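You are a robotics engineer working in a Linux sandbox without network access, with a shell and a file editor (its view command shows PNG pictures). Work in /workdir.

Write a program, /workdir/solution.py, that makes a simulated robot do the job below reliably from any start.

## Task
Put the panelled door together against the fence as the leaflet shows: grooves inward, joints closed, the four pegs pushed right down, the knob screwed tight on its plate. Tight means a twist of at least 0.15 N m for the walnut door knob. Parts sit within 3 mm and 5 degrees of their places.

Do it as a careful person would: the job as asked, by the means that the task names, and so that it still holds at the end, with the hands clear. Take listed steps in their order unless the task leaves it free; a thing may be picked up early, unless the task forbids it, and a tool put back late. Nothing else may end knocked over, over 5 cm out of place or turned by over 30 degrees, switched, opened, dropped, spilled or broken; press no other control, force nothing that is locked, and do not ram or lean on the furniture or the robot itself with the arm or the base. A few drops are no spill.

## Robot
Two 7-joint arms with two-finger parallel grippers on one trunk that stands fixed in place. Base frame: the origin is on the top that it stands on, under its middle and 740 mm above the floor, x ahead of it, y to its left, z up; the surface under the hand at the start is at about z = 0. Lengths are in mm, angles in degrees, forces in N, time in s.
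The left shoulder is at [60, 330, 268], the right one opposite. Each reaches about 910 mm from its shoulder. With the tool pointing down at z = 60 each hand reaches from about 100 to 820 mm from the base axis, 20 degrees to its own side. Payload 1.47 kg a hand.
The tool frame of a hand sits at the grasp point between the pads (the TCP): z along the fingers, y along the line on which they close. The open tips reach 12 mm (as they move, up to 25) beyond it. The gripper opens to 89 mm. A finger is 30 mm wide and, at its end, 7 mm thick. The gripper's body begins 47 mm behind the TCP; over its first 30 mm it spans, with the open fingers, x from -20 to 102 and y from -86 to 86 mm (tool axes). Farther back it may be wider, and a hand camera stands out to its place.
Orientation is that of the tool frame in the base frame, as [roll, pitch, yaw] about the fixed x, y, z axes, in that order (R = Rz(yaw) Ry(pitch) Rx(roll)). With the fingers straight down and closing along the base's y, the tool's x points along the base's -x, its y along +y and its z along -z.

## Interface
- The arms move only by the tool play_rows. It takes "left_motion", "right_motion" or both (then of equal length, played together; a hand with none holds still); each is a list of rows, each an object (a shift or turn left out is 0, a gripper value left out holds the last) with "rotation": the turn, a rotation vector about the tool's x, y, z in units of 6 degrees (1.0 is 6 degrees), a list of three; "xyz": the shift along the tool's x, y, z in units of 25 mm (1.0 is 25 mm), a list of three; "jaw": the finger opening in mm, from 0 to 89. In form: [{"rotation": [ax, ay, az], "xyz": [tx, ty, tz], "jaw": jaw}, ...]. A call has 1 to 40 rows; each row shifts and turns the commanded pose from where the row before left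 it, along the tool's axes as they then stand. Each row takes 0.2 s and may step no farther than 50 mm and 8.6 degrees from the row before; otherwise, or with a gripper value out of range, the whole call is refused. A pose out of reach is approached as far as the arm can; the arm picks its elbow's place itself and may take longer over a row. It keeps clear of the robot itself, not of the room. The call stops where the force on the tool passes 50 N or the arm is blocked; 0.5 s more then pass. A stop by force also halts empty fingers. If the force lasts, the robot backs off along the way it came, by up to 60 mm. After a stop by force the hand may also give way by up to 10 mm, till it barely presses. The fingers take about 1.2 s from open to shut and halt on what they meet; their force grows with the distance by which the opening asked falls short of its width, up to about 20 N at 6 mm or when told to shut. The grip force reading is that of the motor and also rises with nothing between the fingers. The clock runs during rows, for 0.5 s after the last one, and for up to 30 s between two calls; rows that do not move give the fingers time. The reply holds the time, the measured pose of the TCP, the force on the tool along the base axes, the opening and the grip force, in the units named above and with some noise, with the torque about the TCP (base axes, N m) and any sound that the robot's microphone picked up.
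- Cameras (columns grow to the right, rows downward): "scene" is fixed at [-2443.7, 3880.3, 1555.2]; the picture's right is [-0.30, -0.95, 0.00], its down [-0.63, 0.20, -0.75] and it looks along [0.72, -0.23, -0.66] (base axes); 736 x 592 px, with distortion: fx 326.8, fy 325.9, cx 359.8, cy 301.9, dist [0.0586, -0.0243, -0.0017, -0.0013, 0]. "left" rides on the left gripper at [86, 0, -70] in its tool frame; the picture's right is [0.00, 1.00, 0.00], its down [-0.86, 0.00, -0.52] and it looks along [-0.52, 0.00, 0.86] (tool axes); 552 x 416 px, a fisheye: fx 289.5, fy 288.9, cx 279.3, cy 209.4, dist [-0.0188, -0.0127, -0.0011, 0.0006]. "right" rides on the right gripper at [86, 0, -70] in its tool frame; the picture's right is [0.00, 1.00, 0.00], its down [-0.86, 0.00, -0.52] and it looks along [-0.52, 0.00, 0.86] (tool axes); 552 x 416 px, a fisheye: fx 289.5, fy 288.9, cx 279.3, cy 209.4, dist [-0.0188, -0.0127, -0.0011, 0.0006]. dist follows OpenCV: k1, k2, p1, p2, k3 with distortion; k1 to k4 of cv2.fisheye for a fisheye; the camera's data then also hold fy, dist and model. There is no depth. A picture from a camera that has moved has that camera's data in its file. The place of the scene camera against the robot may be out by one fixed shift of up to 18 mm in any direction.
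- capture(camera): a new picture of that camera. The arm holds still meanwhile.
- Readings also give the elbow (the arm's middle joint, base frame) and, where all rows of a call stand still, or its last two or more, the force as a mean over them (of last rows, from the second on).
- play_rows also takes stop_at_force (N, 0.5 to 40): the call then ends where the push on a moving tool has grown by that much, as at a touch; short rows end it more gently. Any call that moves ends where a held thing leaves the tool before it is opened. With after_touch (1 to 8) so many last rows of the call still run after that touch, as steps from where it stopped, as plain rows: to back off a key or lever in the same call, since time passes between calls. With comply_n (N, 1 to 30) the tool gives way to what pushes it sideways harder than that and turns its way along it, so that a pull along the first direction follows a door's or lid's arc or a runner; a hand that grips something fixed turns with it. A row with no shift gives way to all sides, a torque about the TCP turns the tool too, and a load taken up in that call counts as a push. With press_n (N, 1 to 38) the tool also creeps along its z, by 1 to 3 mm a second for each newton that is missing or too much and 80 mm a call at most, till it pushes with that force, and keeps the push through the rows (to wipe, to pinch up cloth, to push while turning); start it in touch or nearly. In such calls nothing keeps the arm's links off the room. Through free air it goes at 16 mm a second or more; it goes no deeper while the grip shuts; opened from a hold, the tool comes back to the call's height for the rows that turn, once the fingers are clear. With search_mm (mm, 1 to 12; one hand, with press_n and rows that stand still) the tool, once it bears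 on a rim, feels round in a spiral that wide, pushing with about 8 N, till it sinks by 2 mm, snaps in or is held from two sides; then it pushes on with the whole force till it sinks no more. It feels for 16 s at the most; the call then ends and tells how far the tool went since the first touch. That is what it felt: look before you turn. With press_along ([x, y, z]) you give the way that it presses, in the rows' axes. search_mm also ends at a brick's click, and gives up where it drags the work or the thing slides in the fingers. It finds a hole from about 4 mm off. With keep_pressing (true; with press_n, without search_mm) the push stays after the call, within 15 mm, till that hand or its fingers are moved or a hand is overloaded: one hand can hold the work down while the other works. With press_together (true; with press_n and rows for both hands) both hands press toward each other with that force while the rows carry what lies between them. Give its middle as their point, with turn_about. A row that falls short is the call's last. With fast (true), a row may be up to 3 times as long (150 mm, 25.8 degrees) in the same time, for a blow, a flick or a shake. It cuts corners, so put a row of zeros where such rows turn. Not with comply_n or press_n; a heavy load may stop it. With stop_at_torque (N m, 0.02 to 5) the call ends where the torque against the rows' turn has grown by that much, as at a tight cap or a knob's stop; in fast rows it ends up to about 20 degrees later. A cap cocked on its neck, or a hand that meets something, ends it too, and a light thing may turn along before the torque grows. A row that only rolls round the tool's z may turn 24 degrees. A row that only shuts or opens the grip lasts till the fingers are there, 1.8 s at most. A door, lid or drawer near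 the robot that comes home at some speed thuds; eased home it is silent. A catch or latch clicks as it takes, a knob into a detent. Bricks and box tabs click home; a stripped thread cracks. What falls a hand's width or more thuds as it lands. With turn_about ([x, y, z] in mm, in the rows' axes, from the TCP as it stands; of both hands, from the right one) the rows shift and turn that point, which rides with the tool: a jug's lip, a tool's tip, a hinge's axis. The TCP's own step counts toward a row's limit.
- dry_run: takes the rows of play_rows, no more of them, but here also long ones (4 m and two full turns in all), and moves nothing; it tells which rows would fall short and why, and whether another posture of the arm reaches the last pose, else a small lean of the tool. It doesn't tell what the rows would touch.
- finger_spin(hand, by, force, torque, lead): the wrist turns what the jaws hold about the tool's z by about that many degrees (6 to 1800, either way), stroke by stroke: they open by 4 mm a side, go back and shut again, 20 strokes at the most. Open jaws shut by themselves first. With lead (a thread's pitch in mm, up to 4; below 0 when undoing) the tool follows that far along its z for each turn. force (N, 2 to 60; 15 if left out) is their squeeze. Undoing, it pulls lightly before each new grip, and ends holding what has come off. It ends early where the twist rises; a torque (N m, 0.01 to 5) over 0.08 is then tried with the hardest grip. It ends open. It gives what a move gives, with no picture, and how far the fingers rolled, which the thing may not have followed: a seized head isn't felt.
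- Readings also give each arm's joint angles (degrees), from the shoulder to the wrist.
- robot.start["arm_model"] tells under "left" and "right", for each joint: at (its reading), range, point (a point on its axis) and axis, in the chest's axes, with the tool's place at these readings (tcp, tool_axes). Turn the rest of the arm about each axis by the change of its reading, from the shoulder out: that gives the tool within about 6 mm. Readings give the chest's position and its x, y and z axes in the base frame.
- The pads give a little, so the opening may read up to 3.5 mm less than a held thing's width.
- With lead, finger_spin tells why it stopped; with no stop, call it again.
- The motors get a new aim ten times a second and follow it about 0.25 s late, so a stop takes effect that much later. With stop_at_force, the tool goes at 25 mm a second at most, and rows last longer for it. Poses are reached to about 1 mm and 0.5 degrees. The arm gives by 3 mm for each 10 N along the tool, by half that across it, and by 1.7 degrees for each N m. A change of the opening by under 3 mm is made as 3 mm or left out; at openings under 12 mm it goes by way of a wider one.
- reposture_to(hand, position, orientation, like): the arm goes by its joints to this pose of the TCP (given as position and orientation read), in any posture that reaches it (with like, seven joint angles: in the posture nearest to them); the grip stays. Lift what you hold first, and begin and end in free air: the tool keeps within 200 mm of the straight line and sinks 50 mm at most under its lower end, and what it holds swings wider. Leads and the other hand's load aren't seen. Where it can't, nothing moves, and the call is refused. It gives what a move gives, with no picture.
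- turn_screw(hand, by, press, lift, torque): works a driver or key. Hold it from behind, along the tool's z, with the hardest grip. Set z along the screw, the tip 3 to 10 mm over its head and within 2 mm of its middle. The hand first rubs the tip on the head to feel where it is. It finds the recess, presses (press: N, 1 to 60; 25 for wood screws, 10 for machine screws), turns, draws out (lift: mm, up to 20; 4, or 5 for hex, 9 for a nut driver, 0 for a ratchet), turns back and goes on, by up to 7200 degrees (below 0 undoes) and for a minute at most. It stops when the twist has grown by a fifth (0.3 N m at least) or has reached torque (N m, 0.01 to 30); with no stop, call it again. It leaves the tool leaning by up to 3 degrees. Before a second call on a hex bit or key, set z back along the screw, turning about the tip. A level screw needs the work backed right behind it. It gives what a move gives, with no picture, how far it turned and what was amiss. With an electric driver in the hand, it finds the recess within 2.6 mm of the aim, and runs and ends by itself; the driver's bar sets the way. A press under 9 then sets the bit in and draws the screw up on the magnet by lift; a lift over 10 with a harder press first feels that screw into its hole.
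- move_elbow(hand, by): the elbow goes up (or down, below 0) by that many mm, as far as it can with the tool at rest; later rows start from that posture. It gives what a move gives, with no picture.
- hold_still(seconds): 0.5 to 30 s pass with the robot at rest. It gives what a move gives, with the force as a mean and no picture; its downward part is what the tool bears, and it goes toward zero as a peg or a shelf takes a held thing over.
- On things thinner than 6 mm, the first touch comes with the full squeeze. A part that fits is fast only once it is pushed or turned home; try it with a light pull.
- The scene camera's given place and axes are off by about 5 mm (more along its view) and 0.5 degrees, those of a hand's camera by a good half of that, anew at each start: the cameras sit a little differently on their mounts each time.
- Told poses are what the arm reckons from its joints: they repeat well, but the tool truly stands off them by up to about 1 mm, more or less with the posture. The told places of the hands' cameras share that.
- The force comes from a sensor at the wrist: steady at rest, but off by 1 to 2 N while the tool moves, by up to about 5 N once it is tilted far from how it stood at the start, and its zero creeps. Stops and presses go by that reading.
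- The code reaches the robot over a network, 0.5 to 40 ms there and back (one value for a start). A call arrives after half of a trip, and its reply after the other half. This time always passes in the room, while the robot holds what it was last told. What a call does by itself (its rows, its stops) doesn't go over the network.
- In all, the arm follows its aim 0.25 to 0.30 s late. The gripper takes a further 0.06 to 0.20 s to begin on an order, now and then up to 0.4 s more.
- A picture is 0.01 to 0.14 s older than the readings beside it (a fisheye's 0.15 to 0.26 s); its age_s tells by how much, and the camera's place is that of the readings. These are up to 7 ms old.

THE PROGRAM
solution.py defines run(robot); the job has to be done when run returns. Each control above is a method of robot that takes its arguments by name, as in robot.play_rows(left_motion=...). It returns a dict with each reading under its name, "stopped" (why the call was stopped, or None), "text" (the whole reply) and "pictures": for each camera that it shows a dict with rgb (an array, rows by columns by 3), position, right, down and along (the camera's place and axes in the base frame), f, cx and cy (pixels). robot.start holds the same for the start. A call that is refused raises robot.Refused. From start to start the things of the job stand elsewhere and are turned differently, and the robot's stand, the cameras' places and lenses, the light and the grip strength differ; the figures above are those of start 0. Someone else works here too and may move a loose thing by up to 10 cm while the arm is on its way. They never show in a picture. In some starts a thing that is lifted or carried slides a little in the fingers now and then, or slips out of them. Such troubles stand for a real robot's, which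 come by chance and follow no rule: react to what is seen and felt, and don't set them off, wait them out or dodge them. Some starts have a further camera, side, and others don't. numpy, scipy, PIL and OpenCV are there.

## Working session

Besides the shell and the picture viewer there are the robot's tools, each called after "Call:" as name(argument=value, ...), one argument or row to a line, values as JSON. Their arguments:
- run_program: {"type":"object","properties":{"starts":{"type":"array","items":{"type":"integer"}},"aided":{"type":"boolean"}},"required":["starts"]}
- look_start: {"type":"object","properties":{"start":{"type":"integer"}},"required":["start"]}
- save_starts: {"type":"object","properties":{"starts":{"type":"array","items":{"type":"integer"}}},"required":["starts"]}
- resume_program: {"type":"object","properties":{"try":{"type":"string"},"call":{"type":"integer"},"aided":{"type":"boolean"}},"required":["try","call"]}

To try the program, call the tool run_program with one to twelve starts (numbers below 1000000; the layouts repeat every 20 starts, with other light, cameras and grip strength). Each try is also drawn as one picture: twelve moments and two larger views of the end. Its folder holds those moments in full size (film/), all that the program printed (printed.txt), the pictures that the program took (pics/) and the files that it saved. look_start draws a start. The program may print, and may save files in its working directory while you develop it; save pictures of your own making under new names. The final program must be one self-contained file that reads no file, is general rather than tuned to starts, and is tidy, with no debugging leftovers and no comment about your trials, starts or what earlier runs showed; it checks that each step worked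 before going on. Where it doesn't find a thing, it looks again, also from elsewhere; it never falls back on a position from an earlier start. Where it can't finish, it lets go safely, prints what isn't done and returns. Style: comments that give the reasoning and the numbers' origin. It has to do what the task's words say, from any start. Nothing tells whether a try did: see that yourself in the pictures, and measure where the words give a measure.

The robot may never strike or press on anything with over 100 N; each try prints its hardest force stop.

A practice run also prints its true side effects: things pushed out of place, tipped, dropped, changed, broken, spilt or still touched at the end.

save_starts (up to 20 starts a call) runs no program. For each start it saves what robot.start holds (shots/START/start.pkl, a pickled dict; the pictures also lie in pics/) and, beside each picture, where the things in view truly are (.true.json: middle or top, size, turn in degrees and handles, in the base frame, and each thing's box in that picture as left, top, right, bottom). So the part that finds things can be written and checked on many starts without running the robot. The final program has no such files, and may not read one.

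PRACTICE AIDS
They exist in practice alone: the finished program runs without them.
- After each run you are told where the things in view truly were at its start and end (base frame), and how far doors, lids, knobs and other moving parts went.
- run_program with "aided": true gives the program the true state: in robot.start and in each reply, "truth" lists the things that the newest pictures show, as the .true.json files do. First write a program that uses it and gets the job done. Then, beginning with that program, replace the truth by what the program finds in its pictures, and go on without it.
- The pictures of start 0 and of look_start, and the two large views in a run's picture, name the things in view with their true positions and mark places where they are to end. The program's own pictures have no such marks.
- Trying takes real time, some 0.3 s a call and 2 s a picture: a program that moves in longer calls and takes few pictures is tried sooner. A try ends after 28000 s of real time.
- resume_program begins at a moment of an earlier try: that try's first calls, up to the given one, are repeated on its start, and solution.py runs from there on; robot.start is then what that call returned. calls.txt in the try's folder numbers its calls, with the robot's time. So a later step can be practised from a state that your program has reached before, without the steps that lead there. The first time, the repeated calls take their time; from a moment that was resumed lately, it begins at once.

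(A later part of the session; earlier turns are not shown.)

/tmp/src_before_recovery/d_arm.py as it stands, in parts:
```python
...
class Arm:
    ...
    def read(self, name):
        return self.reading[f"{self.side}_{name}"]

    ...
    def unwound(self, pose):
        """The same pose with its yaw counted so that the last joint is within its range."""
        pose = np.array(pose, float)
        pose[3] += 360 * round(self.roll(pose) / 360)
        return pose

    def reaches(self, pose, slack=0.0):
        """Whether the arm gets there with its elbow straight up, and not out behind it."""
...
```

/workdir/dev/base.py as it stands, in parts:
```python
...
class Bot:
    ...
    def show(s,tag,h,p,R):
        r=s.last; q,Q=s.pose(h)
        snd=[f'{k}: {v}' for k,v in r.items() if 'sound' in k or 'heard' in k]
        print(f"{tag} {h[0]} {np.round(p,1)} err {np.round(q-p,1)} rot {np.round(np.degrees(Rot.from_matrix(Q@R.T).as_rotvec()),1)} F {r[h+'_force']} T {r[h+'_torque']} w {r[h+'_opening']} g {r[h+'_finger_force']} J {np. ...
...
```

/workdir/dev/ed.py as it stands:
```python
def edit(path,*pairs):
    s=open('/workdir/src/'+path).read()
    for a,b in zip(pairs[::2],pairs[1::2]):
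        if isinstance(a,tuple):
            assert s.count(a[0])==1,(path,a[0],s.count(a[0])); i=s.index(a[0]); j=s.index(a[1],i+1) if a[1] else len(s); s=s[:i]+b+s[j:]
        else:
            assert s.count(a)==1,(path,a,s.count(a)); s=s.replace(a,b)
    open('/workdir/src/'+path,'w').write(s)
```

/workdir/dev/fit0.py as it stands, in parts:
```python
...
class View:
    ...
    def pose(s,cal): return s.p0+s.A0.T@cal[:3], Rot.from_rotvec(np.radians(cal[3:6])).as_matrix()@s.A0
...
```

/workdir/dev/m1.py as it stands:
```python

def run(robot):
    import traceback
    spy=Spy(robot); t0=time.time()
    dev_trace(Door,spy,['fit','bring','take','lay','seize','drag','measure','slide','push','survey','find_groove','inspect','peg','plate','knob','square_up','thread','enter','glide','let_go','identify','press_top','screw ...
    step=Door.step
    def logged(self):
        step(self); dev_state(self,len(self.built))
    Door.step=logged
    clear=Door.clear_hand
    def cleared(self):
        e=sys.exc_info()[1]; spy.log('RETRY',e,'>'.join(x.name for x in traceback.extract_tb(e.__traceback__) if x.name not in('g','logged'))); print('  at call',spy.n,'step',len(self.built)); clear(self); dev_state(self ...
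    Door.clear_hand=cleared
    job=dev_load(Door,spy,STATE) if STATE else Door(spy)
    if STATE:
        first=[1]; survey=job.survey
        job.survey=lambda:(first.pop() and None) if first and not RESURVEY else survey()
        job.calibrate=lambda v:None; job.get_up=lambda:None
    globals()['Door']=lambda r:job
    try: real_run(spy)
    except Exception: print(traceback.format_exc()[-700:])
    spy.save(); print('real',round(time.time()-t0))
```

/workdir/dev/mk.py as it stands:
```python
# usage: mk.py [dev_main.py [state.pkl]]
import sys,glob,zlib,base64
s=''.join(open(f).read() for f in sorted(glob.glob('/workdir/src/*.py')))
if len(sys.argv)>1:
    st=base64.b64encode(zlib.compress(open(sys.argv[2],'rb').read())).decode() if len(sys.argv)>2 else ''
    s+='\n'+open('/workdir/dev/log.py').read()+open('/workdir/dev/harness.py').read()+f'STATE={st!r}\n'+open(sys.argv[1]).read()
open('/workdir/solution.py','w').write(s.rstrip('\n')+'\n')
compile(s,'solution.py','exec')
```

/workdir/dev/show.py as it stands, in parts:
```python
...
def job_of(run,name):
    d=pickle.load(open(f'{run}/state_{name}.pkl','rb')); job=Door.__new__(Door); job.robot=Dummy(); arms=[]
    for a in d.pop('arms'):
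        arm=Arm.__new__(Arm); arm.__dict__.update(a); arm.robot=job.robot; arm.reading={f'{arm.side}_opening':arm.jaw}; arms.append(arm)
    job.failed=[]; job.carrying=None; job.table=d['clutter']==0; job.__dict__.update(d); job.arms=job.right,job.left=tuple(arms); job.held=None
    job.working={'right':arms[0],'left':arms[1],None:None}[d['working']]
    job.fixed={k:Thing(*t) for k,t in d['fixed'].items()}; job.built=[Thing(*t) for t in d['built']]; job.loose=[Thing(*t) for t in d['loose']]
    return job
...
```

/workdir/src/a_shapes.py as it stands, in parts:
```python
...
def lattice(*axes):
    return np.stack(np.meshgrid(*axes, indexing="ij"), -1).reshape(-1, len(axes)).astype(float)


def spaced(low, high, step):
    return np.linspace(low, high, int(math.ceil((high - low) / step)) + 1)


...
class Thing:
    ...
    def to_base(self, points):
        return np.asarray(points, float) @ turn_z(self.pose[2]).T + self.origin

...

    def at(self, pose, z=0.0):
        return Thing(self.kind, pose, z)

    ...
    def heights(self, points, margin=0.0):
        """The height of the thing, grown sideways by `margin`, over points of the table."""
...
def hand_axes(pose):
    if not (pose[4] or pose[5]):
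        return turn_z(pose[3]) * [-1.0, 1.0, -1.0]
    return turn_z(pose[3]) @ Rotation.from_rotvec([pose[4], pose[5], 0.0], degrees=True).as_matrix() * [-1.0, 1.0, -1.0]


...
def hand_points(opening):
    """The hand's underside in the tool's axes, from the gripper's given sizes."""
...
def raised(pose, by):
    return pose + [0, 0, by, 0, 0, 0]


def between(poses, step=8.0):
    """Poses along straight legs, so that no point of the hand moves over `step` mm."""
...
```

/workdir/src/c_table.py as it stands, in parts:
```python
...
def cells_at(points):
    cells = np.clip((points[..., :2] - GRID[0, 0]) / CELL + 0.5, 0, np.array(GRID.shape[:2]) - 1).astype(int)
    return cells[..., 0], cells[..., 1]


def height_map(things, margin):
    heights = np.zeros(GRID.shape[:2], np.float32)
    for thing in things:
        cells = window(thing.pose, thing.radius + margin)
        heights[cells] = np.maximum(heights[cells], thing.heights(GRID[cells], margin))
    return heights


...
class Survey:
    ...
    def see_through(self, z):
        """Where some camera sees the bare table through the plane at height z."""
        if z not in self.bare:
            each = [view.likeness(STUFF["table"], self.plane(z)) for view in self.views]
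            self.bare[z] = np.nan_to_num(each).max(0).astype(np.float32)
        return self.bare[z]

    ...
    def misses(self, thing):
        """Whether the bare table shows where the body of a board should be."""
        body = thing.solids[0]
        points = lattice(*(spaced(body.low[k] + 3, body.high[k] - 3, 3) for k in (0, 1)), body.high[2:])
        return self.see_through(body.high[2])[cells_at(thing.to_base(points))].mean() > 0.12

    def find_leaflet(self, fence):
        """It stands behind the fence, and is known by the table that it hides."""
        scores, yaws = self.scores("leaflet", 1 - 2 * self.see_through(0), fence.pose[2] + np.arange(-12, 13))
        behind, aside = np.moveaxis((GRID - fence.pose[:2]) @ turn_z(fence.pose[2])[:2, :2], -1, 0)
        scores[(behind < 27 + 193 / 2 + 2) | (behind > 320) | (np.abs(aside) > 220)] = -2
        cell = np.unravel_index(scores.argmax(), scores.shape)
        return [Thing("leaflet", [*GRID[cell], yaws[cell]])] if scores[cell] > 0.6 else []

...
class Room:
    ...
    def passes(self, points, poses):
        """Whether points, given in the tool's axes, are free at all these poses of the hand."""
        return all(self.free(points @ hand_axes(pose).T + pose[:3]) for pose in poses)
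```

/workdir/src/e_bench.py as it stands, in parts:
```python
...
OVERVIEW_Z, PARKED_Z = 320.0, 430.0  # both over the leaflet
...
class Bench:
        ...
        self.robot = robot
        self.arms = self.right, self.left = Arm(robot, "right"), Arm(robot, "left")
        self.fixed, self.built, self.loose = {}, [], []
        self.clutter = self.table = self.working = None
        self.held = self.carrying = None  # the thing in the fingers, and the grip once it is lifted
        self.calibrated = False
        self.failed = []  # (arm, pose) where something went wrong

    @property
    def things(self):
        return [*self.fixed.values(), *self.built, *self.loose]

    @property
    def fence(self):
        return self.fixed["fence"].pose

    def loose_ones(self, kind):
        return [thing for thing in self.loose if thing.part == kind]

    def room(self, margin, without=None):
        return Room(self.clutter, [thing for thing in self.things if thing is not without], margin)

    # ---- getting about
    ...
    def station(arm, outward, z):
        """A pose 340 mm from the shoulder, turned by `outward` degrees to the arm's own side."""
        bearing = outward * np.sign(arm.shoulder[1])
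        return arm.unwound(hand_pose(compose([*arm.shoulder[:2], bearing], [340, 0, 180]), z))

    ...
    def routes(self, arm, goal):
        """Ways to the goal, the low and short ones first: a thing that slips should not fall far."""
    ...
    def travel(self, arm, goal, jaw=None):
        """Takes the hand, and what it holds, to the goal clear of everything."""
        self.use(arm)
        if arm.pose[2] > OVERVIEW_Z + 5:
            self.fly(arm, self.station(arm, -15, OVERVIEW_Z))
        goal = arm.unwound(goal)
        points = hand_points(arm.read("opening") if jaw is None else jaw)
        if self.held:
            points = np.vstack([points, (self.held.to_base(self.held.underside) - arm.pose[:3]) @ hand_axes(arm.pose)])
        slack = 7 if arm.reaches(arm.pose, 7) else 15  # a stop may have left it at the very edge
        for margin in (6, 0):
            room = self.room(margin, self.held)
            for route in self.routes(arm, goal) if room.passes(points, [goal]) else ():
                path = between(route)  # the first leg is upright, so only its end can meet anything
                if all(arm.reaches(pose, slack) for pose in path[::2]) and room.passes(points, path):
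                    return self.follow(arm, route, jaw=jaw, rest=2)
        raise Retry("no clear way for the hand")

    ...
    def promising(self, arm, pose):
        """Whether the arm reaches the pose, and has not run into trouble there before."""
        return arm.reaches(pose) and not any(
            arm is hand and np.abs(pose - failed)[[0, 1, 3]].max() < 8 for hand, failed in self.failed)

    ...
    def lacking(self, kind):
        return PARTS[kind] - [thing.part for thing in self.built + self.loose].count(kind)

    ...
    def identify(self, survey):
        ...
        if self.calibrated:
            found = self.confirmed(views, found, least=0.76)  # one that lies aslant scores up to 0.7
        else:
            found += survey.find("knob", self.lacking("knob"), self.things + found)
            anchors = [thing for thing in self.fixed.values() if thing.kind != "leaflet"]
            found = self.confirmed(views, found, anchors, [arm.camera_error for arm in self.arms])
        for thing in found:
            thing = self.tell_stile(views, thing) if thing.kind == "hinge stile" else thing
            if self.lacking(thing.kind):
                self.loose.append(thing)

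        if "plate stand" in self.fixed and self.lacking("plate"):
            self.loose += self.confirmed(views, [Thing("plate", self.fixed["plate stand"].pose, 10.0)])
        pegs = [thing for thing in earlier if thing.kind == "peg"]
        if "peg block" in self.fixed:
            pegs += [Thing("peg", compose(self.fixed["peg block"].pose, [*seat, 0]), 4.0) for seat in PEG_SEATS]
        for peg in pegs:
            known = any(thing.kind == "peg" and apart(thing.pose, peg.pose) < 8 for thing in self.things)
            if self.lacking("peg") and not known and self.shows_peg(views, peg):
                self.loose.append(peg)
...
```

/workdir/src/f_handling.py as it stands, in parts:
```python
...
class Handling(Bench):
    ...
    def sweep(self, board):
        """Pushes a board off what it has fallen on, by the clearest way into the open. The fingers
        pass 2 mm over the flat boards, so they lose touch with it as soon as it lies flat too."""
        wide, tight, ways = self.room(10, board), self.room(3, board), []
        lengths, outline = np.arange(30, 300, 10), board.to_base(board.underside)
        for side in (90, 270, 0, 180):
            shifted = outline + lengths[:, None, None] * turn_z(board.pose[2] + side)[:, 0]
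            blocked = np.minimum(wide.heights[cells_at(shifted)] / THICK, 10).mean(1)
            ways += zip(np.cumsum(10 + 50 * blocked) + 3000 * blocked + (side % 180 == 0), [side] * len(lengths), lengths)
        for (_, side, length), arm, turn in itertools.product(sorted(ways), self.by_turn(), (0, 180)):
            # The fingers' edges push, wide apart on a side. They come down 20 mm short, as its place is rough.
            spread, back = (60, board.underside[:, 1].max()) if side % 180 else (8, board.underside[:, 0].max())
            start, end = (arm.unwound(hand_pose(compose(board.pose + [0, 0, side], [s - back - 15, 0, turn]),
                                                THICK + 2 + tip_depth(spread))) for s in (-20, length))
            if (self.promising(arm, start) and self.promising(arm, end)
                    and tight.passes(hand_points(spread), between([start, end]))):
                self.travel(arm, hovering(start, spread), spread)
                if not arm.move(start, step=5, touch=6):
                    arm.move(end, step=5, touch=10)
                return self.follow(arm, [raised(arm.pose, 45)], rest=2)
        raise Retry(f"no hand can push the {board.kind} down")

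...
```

View /workdir/runs/026_start40/film.png

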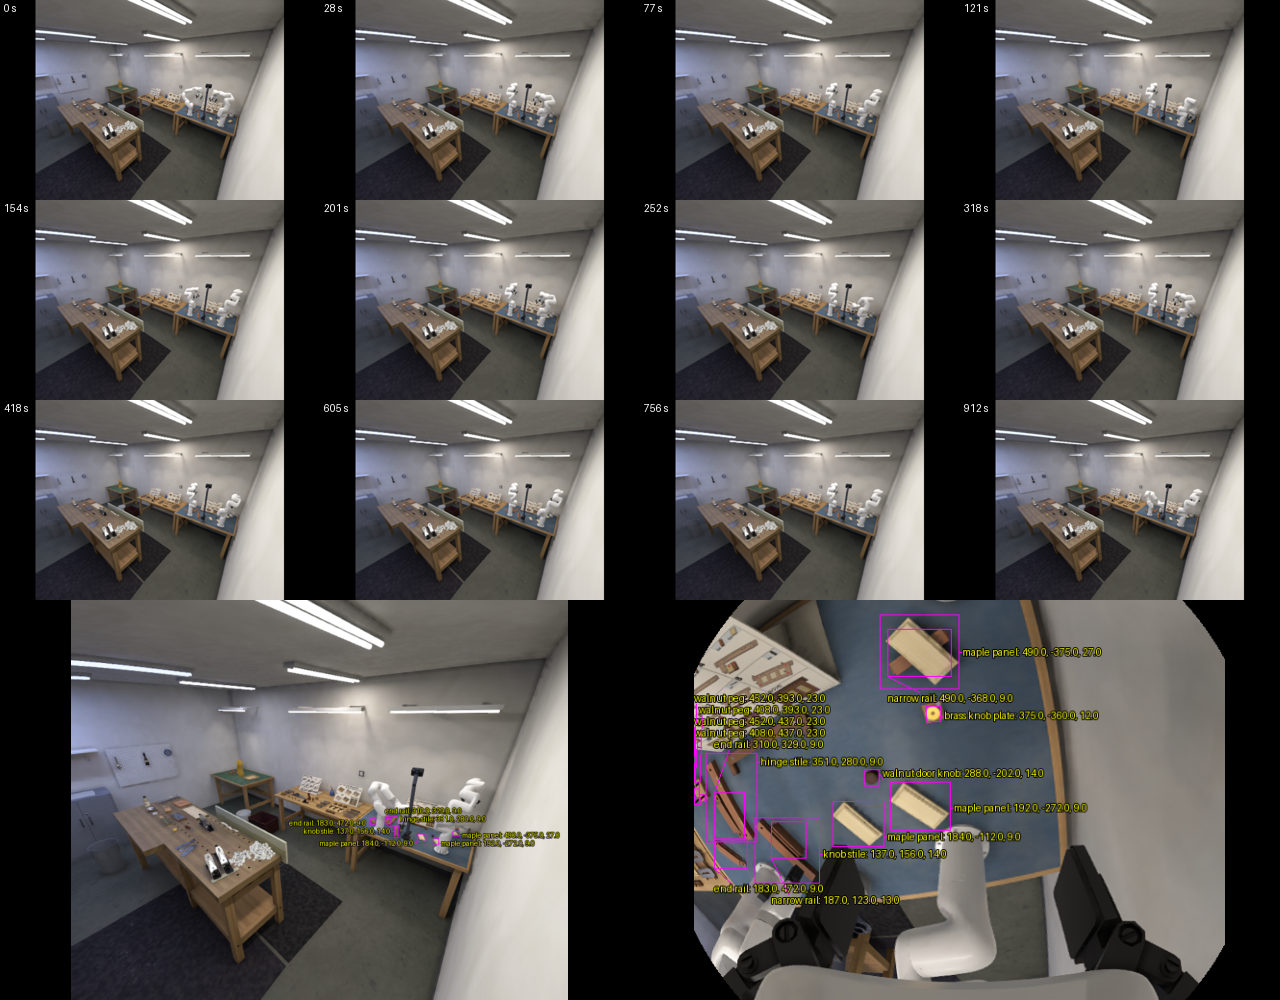

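```bash
cd /workdir; cat > /tmp/a.py <<'EOF'
exec(open('/workdir/dev/show.py').read())
job=job_of('runs/026_start40','r290'); arm=job.left; print(arm.pose, [arm.reaches(arm.pose,s) for s in (0,7,15)])
goal=arm.unwound(job.station(arm,-15,OVERVIEW_Z)); pts=hand_points(8)
for m in (6,0):
    room=job.room(m); print(m,room.passes(pts,[arm.pose]),room.passes(pts,[goal]))
for i,route in enumerate(itertools.islice(job.routes(arm,goal),35)):
    path=between(route); bad=[p for p in path if not arm.reaches(p,7)]; hit=[p for p in path if not room.passes(pts,[p])]
    if i%7<3: print(i,len(path),bad[:1],hit[:1])
P=pts@hand_axes(arm.pose).T+arm.pose[:3]; h=room.heights[cells_at(P)]; print(P[(h>0)&(P[:,2]<h+1)][:5],h.max())
EOF
python3 /tmp/a.py
```

```text
[123.09  97.39  90.    20.    -0.05   0.05] [np.False_, np.False_, np.False_]
6 True True
0 True True
0 105 [array([123.09,  97.39,  90.  ,  20.  ,  -0.05,   0.05])] []
1 117 [array([123.09,  97.39,  90.  ,  20.  ,  -0.05,   0.05])] []
2 140 [array([123.09,  97.39,  90.  ,  20.  ,  -0.05,   0.05])] []
7 103 [array([123.09,  97.39, 110.  ,  20.  ,  -0.05,   0.05])] []
8 115 [array([123.09,  97.39, 110.  ,  20.  ,  -0.05,   0.05])] []
9 138 [array([123.09,  97.39, 110.  ,  20.  ,  -0.05,   0.05])] []
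14 97 [array([123.09,  97.39, 155.  ,  20.  ,  -0.05,   0.05])] []
15 109 [array([123.09,  97.39, 155.  ,  20.  ,  -0.05,   0.05])] []
16 132 [array([123.09,  97.39, 155.  ,  20.  ,  -0.05,   0.05])] []
21 87 [array([123.09,  97.39, 240.  ,  20.  ,  -0.05,   0.05])] []
22 99 [array([123.09,  97.39, 240.  ,  20.  ,  -0.05,   0.05])] []
23 122 [array([123.09,  97.39, 240.  ,  20.  ,  -0.05,   0.05])] []
28 81 [array([123.09,  97.39, 360.  ,  20.  ,  -0.05,   0.05])] []
29 93 [array([123.09,  97.39, 360.  ,  20.  ,  -0.05,   0.05])] []
30 116 [array([123.09,  97.39, 360.  ,  20.  ,  -0.05,   0.05])] []
[] 50.0
```

```bash
cd /workdir; python3 - <<'EOF'
import sys; sys.path.insert(0,'dev')
from ed import edit
edit('e_bench.py','''        slack = 7 if arm.reaches(arm.pose, 7) else 15  # a stop may have left it at the very edge
''','''        slack = next((s for s in (7, 15, 30) if arm.reaches(arm.pose, s)), 60)  # a stop may have left it past the edge
''')
edit('f_handling.py','''            if (self.promising(arm, start) and self.promising(arm, end)
                    and''','''            if (all(self.promising(arm, raised(pose, by)) for pose in (start, end) for by in (0, 45))
                    and''')
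EOF
sed -n '151,182p' runs/020_start39/log.txt | grep -n capture | tail -2;  sed -n '108,140p' runs/020_start30/log.txt | grep capture | tail -2; sed -n '87,123p' runs/020_start25/log.txt | grep capture | tail -3; cat runs/020_start30/printed.txt; python3 dev/mk.py dev/m3.py runs/020_start39/state_d0.pkl
```

```text
23:#165 capture left -> pic 48
25:#167 capture left -> pic 49
#123 capture left -> pic 38
#125 capture left -> pic 39
#108 capture left -> pic 33
#110 capture left -> pic 34
#112 capture left -> pic 35
0:panel [ 317. -393.  172.] -> [283.0, -414.0, 16.0] 171.0 25 [-4.0, 36.0]
1:end rail [ 341. -107.   17.] -> [338.0, -117.0, 24.0] -90.0 16 [-7.0, 55.0]
2:narrow rail [403. 118. 358.] -> [417.0, 120.0, 27.0] 94.0 0 [18.0, 36.0]
Traceback (most recent call last):
  File "solution.py", line 1732, in run
    thing=job.loose_ones(kind)[0]; others=[t for t in job.loose if t is not thing and not t.round]
          ~~~~~~~~~~~~~~~~~~~~^^^
IndexError: list index out of range
```

Call:
resume_program(
  try="020_start39",
  call=151,
  aided=true,
)

```text
start 39: the program ran to its end; ended at 650 s after 154 calls; force stops 0; side effects: none; picture: runs/027_start39/film.png
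truly, at the start (base frame, mm): hinge stile middle [368.0, 61.0, 9.0], turned 5.0 degrees; knob stile middle [353.0, 164.0, 14.0], turned 2.0 degrees; end rail middle [335.0, 241.0, 9.0], turned -15.0 degrees; narrow rail middle [400.0, -116.0, 9.0], turned 38.0 degrees; end rail middle [403.0, 387.0, 9.0], turned 77.0 degrees; narrow rail middle [546.0, -444.0, 9.0], turned 60.0 degrees; maple panel middle [202.0, -248.0, 9.0], turned -104.0 degrees; maple panel middle [318.0, -449.0, 9.0], turned 38.0 degrees; maple panel middle [368.0, -624.0, 9.0], turned -175.0 degrees; walnut peg middle [458.0, 287.0, 23.0], turned -90.0 degrees; walnut peg middle [502.0, 287.0, 23.0], turned -90.0 degrees; walnut peg middle [458.0, 243.0, 23.0], turned -90.0 degrees; walnut peg middle [502.0, 243.0, 23.0], turned -90.0 degrees; brass knob plate middle [425.0, -510.0, 12.0], turned -90.0 degrees; walnut door knob middle [437.0, -418.0, 14.0], turned 75.0 degrees; door leaflet middle [631.0, -149.0, 133.0], turned -94.0 degrees
truly, at the end (base frame, mm): hinge stile middle [448.0, 202.0, 9.0], turned 0.0 degrees; knob stile middle [362.0, 162.0, 14.0], turned 1.0 degrees; end rail middle [337.0, 247.0, 9.0], turned -8.0 degrees; narrow rail middle [400.0, -116.0, 9.0], turned 38.0 degrees; end rail middle [350.0, 319.0, 9.0], turned 135.0 degrees; narrow rail middle [283.0, -414.0, 20.0], turned 86.0 degrees; maple panel middle [202.0, -248.0, 9.0], turned -104.0 degrees; maple panel middle [318.0, -449.0, 9.0], turned 38.0 degrees; maple panel middle [264.0, -280.0, 9.0], turned -118.0 degrees; walnut peg middle [458.0, 287.0, 23.0], turned -90.0 degrees; walnut peg middle [502.0, 287.0, 23.0], turned -90.0 degrees; walnut peg middle [456.0, 244.0, 23.0], turned -75.0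 degrees; walnut peg middle [502.0, 243.0, 23.0], turned -90.0 degrees; brass knob plate middle [425.0, -510.0, 12.0], turned -90.0 degrees; walnut door knob middle [437.0, -418.0, 14.0], turned 75.0 degrees
Looking again: the hinge stile lay askew.
  at call 45 step 0
Looking again: the end rail lay askew.
  at call 87 step 0
Looking again: the panel lay askew.
  at call 133 step 0
Stopped: dev stop. Not done: hinge stile, end rail, panel, narrow rail, panel, narrow rail, panel, end rail, knob stile, peg, peg, peg, peg, plate, knob.
  at call 154 step 0
real 456
```

```bash
cd /workdir; python3 - <<'EOF'
import sys; sys.path.insert(0,'dev')
from ed import edit
edit('a_shapes.py','''    def at(self, pose, z=0.0):''','''    @property
    def core(self):
        """Points all over the top of a board's body, but 3 mm in from its rim."""
        body = self.solids[0]
        return self.to_base(lattice(*(spaced(body.low[k] + 3, body.high[k] - 3, 3) for k in (0, 1)), body.high[2:]))

    def at(self, pose, z=0.0):''')
edit('c_table.py',('''        body = thing.solids[0]
        points''','''

    def find_leaflet'''),'''        return self.see_through(thing.solids[0].high[2])[cells_at(thing.core)].mean() > 0.12''')
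edit('e_bench.py','''            if self.lacking(thing.kind):
                self.loose.append(thing)

''','''            on_another = self.calibrated and np.mean(height_map(self.things, 0)[cells_at(thing.core)] > 0) > 0.05
            if self.lacking(thing.kind) and not on_another:
                self.loose.append(thing)

''')
EOF
for s in 30 39; do python3 dev/t3.py 020_start$s > /tmp/t3_$s.txt 2>&1 & done; wait; cat /tmp/t3_3?.txt | cut -c1-130;  sed -n '125,140p' runs/020_start30/calls.txt; tail -3 runs/020_start30/log.txt | cut -c1-100;  python3 dev/mk.py dev/m3.py runs/020_start30/state_d0.pkl
```

```text
020_start30 0:panel missing ['panel'] -> []
     panel old z 0.0 share 0.81 over 0.13 | off 2.3 turn 1 tilt 0 [0.0, 18.0]
     panel NEW z 28.0 share None over 0.13 | off 5.0 turn 1 tilt 25 [-4.0, 36.0]
     least flat share 0.81
020_start30 1:end rail missing ['end rail'] -> []
     narrow rail NEW z 0.0 share 0.93 over 0.31 | off 0.2 turn 0 tilt 0 [0.0, 18.0]
     end rail NEW z 28.0 share None over 0.19 | off 1.0 turn -5 tilt 16 [-7.0, 55.0]
     least flat share 1.0
020_start30 2:narrow rail missing ['narrow rail'] -> []
     knob stile old z 0.0 share 0.95 over 0.01 | off 0.8 turn 0 tilt 0 [0.0, 29.0]
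     hinge stile old z 0.0 share 0.89 over 0.09 | off 1.2 turn 0 tilt 0 [0.0, 18.0]
     narrow rail NEW z 28.0 share None over 0.32 | off 2.2 turn -1 tilt 0 [18.0, 36.0]
     least flat share 0.89
020_start39 0:end rail missing ['end rail'] -> []
     end rail old z 0.0 share 0.87 over 0.28 | off 1.5 turn 0 tilt 0 [0.0, 18.0]
     end rail NEW z 28.0 share None over 0.26 | off 13.5 turn 0 tilt 14 [-4.0, 45.0]
     least flat share 0.87
020_start39 1:narrow rail missing ['narrow rail'] -> []
     panel old z 0.0 share 0.81 over 0.09 | off 1.1 turn 0 tilt 0 [0.0, 18.0]
     narrow rail NEW z 28.0 share None over 0.22 | off 1.0 turn 6 tilt 13 [-1.0, 41.0]
     least flat share 0.81
020_start39 2:panel missing ['panel'] -> []
     panel NEW z 0.0 share 0.84 over 0.23 | off 1.9 turn 1 tilt 0 [0.0, 18.0]
     panel NEW z 28.0 share None over 0.23 | off 8.6 turn -3 tilt 21 [-4.0, 47.0]
     least flat share 1.0
020_start39 3:hinge stile missing ['hinge stile'] -> []
     knob stile old z 0.0 share 0.6 over 0.3 | off 2.0 turn 1 tilt 0 [0.0, 29.0]
     hinge stile NEW z 28.0 share None over 0.29 | off 2.0 turn 3 tilt 27 [1.0, 47.0]
     least flat share 0.6
125 246.0 s capture
#123 capture left -> pic 38
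#124 play l  t246.0 p[460.0, 194.9, 130.3] o[179.9, 0.2, -119.8] F[-0.3, 0.3, -0.1] T[-0.03, -0.04, 
#125 capture left -> pic 39
```

Call:
resume_program(
  try="020_start30",
  call=125,
  aided=true,
)

```text
start 30: the program ran to its end; ended at 485 s after 114 calls; force stops 0; side effects: none; picture: runs/028_start30/film.png
truly, at the start (base frame, mm): hinge stile middle [426.0, 130.0, 9.0], turned -2.0 degrees; knob stile middle [375.0, 190.0, 14.0], turned -1.0 degrees; end rail middle [300.0, 35.0, 9.0], turned -19.0 degrees; narrow rail middle [416.0, -200.0, 9.0], turned 89.0 degrees; end rail middle [180.0, 217.0, 9.0], turned -76.0 degrees; narrow rail middle [368.0, -84.0, 9.0], turned -163.0 degrees; maple panel middle [305.0, -258.0, 9.0], turned -149.0 degrees; maple panel middle [321.0, -376.0, 9.0], turned -8.0 degrees; maple panel middle [198.0, -552.0, 9.0], turned -28.0 degrees; walnut peg middle [458.0, 287.0, 23.0], turned -90.0 degrees; walnut peg middle [502.0, 287.0, 23.0], turned -90.0 degrees; walnut peg middle [458.0, 243.0, 23.0], turned -90.0 degrees; walnut peg middle [502.0, 243.0, 23.0], turned -90.0 degrees; brass knob plate middle [425.0, -510.0, 12.0], turned -90.0 degrees; walnut door knob middle [439.0, -361.0, 14.0], turned -1.0 degrees; door leaflet middle [641.0, -153.0, 133.0], turned -88.0 degrees
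truly, at the end (base frame, mm): hinge stile middle [426.0, 130.0, 9.0], turned -2.0 degrees; knob stile middle [375.0, 191.0, 14.0], turned -1.0 degrees; end rail middle [289.0, -128.0, 9.0], turned -85.0 degrees; narrow rail middle [420.0, 51.0, 9.0], turned 91.0 degrees; end rail middle [180.0, 217.0, 9.0], turned -76.0 degrees; narrow rail middle [369.0, -82.0, 9.0], turned -164.0 degrees; maple panel middle [336.0, -454.0, 9.0], turned 171.0 degrees; maple panel middle [321.0, -376.0, 9.0], turned -8.0 degrees; maple panel middle [198.0, -552.0, 9.0], turned -28.0 degrees; walnut peg middle [458.0, 287.0, 23.0], turned -90.0 degrees; walnut peg middle [502.0, 287.0, 23.0], turned -90.0 degrees; walnut peg middle [458.0, 243.0, 23.0], turned -90.0 degrees; walnut peg middle [502.0, 243.0, 23.0], turned -90.0 degrees; brass knob plate middle [425.0, -510.0, 12.0], turned -90.0 degrees; walnut door knob middle [439.0, -361.0, 14.0], turned -1.0 degrees
Looking again: the end rail lay askew.
  at call 46 step 0
Looking again: the narrow rail lay askew.
  at call 93 step 0
Stopped: dev stop. Not done: hinge stile, end rail, panel, narrow rail, panel, narrow rail, panel, end rail, knob stile, peg, peg, peg, peg, plate, knob.
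  at call 114 step 0
real 274
```

```bash
cd /workdir; timeout 560 python3 dev/surveys.py runs/019_start{27,30,32,34,39,40} runs/018_start{21,42} | cut -c1-170; python3 dev/mk.py dev/m1.py
```

```text
019_start27 [] [] [(0.84, 'plate stand'), (0.88, 'narrow rail')] [0.76, 0.03, 0.06, 0.93, 0.4, 0.93]
019_start30 [] [] [(0.84, 'plate'), (0.85, 'plate stand')] [0.35, 0.98, 0.98, 0.99, 0.25, 0.04]
019_start32 [] [] [(0.85, 'plate stand'), (0.9, 'plate')] [1.0, 0.21, 1.0, 0.98, 0.2, 0.03]
019_start34 [] [] [(0.87, 'plate stand'), (0.94, 'plate')] [0.06, 1.0, 0.99, 1.0, 0.06, 0.04]
019_start39 [] [] [(0.87, 'peg block'), (0.88, 'plate stand')] [0.22, 0.99, 0.11, 0.34, 0.96, 0.98]
019_start40 [] [] [(0.89, 'plate'), (0.89, 'plate stand')] [0.99, 0.17, 0.1, 0.93, 0.48, 0.82]
018_start21 [] [] [(0.87, 'plate'), (0.89, 'plate stand')] [0.07, 1.0, 1.0, 0.22, 0.98, 0.19]
018_start42 [] [] [(0.86, 'plate stand'), (0.91, 'plate')] [0.04, 0.99, 0.99, 0.01, 0.99, 0.14]
```

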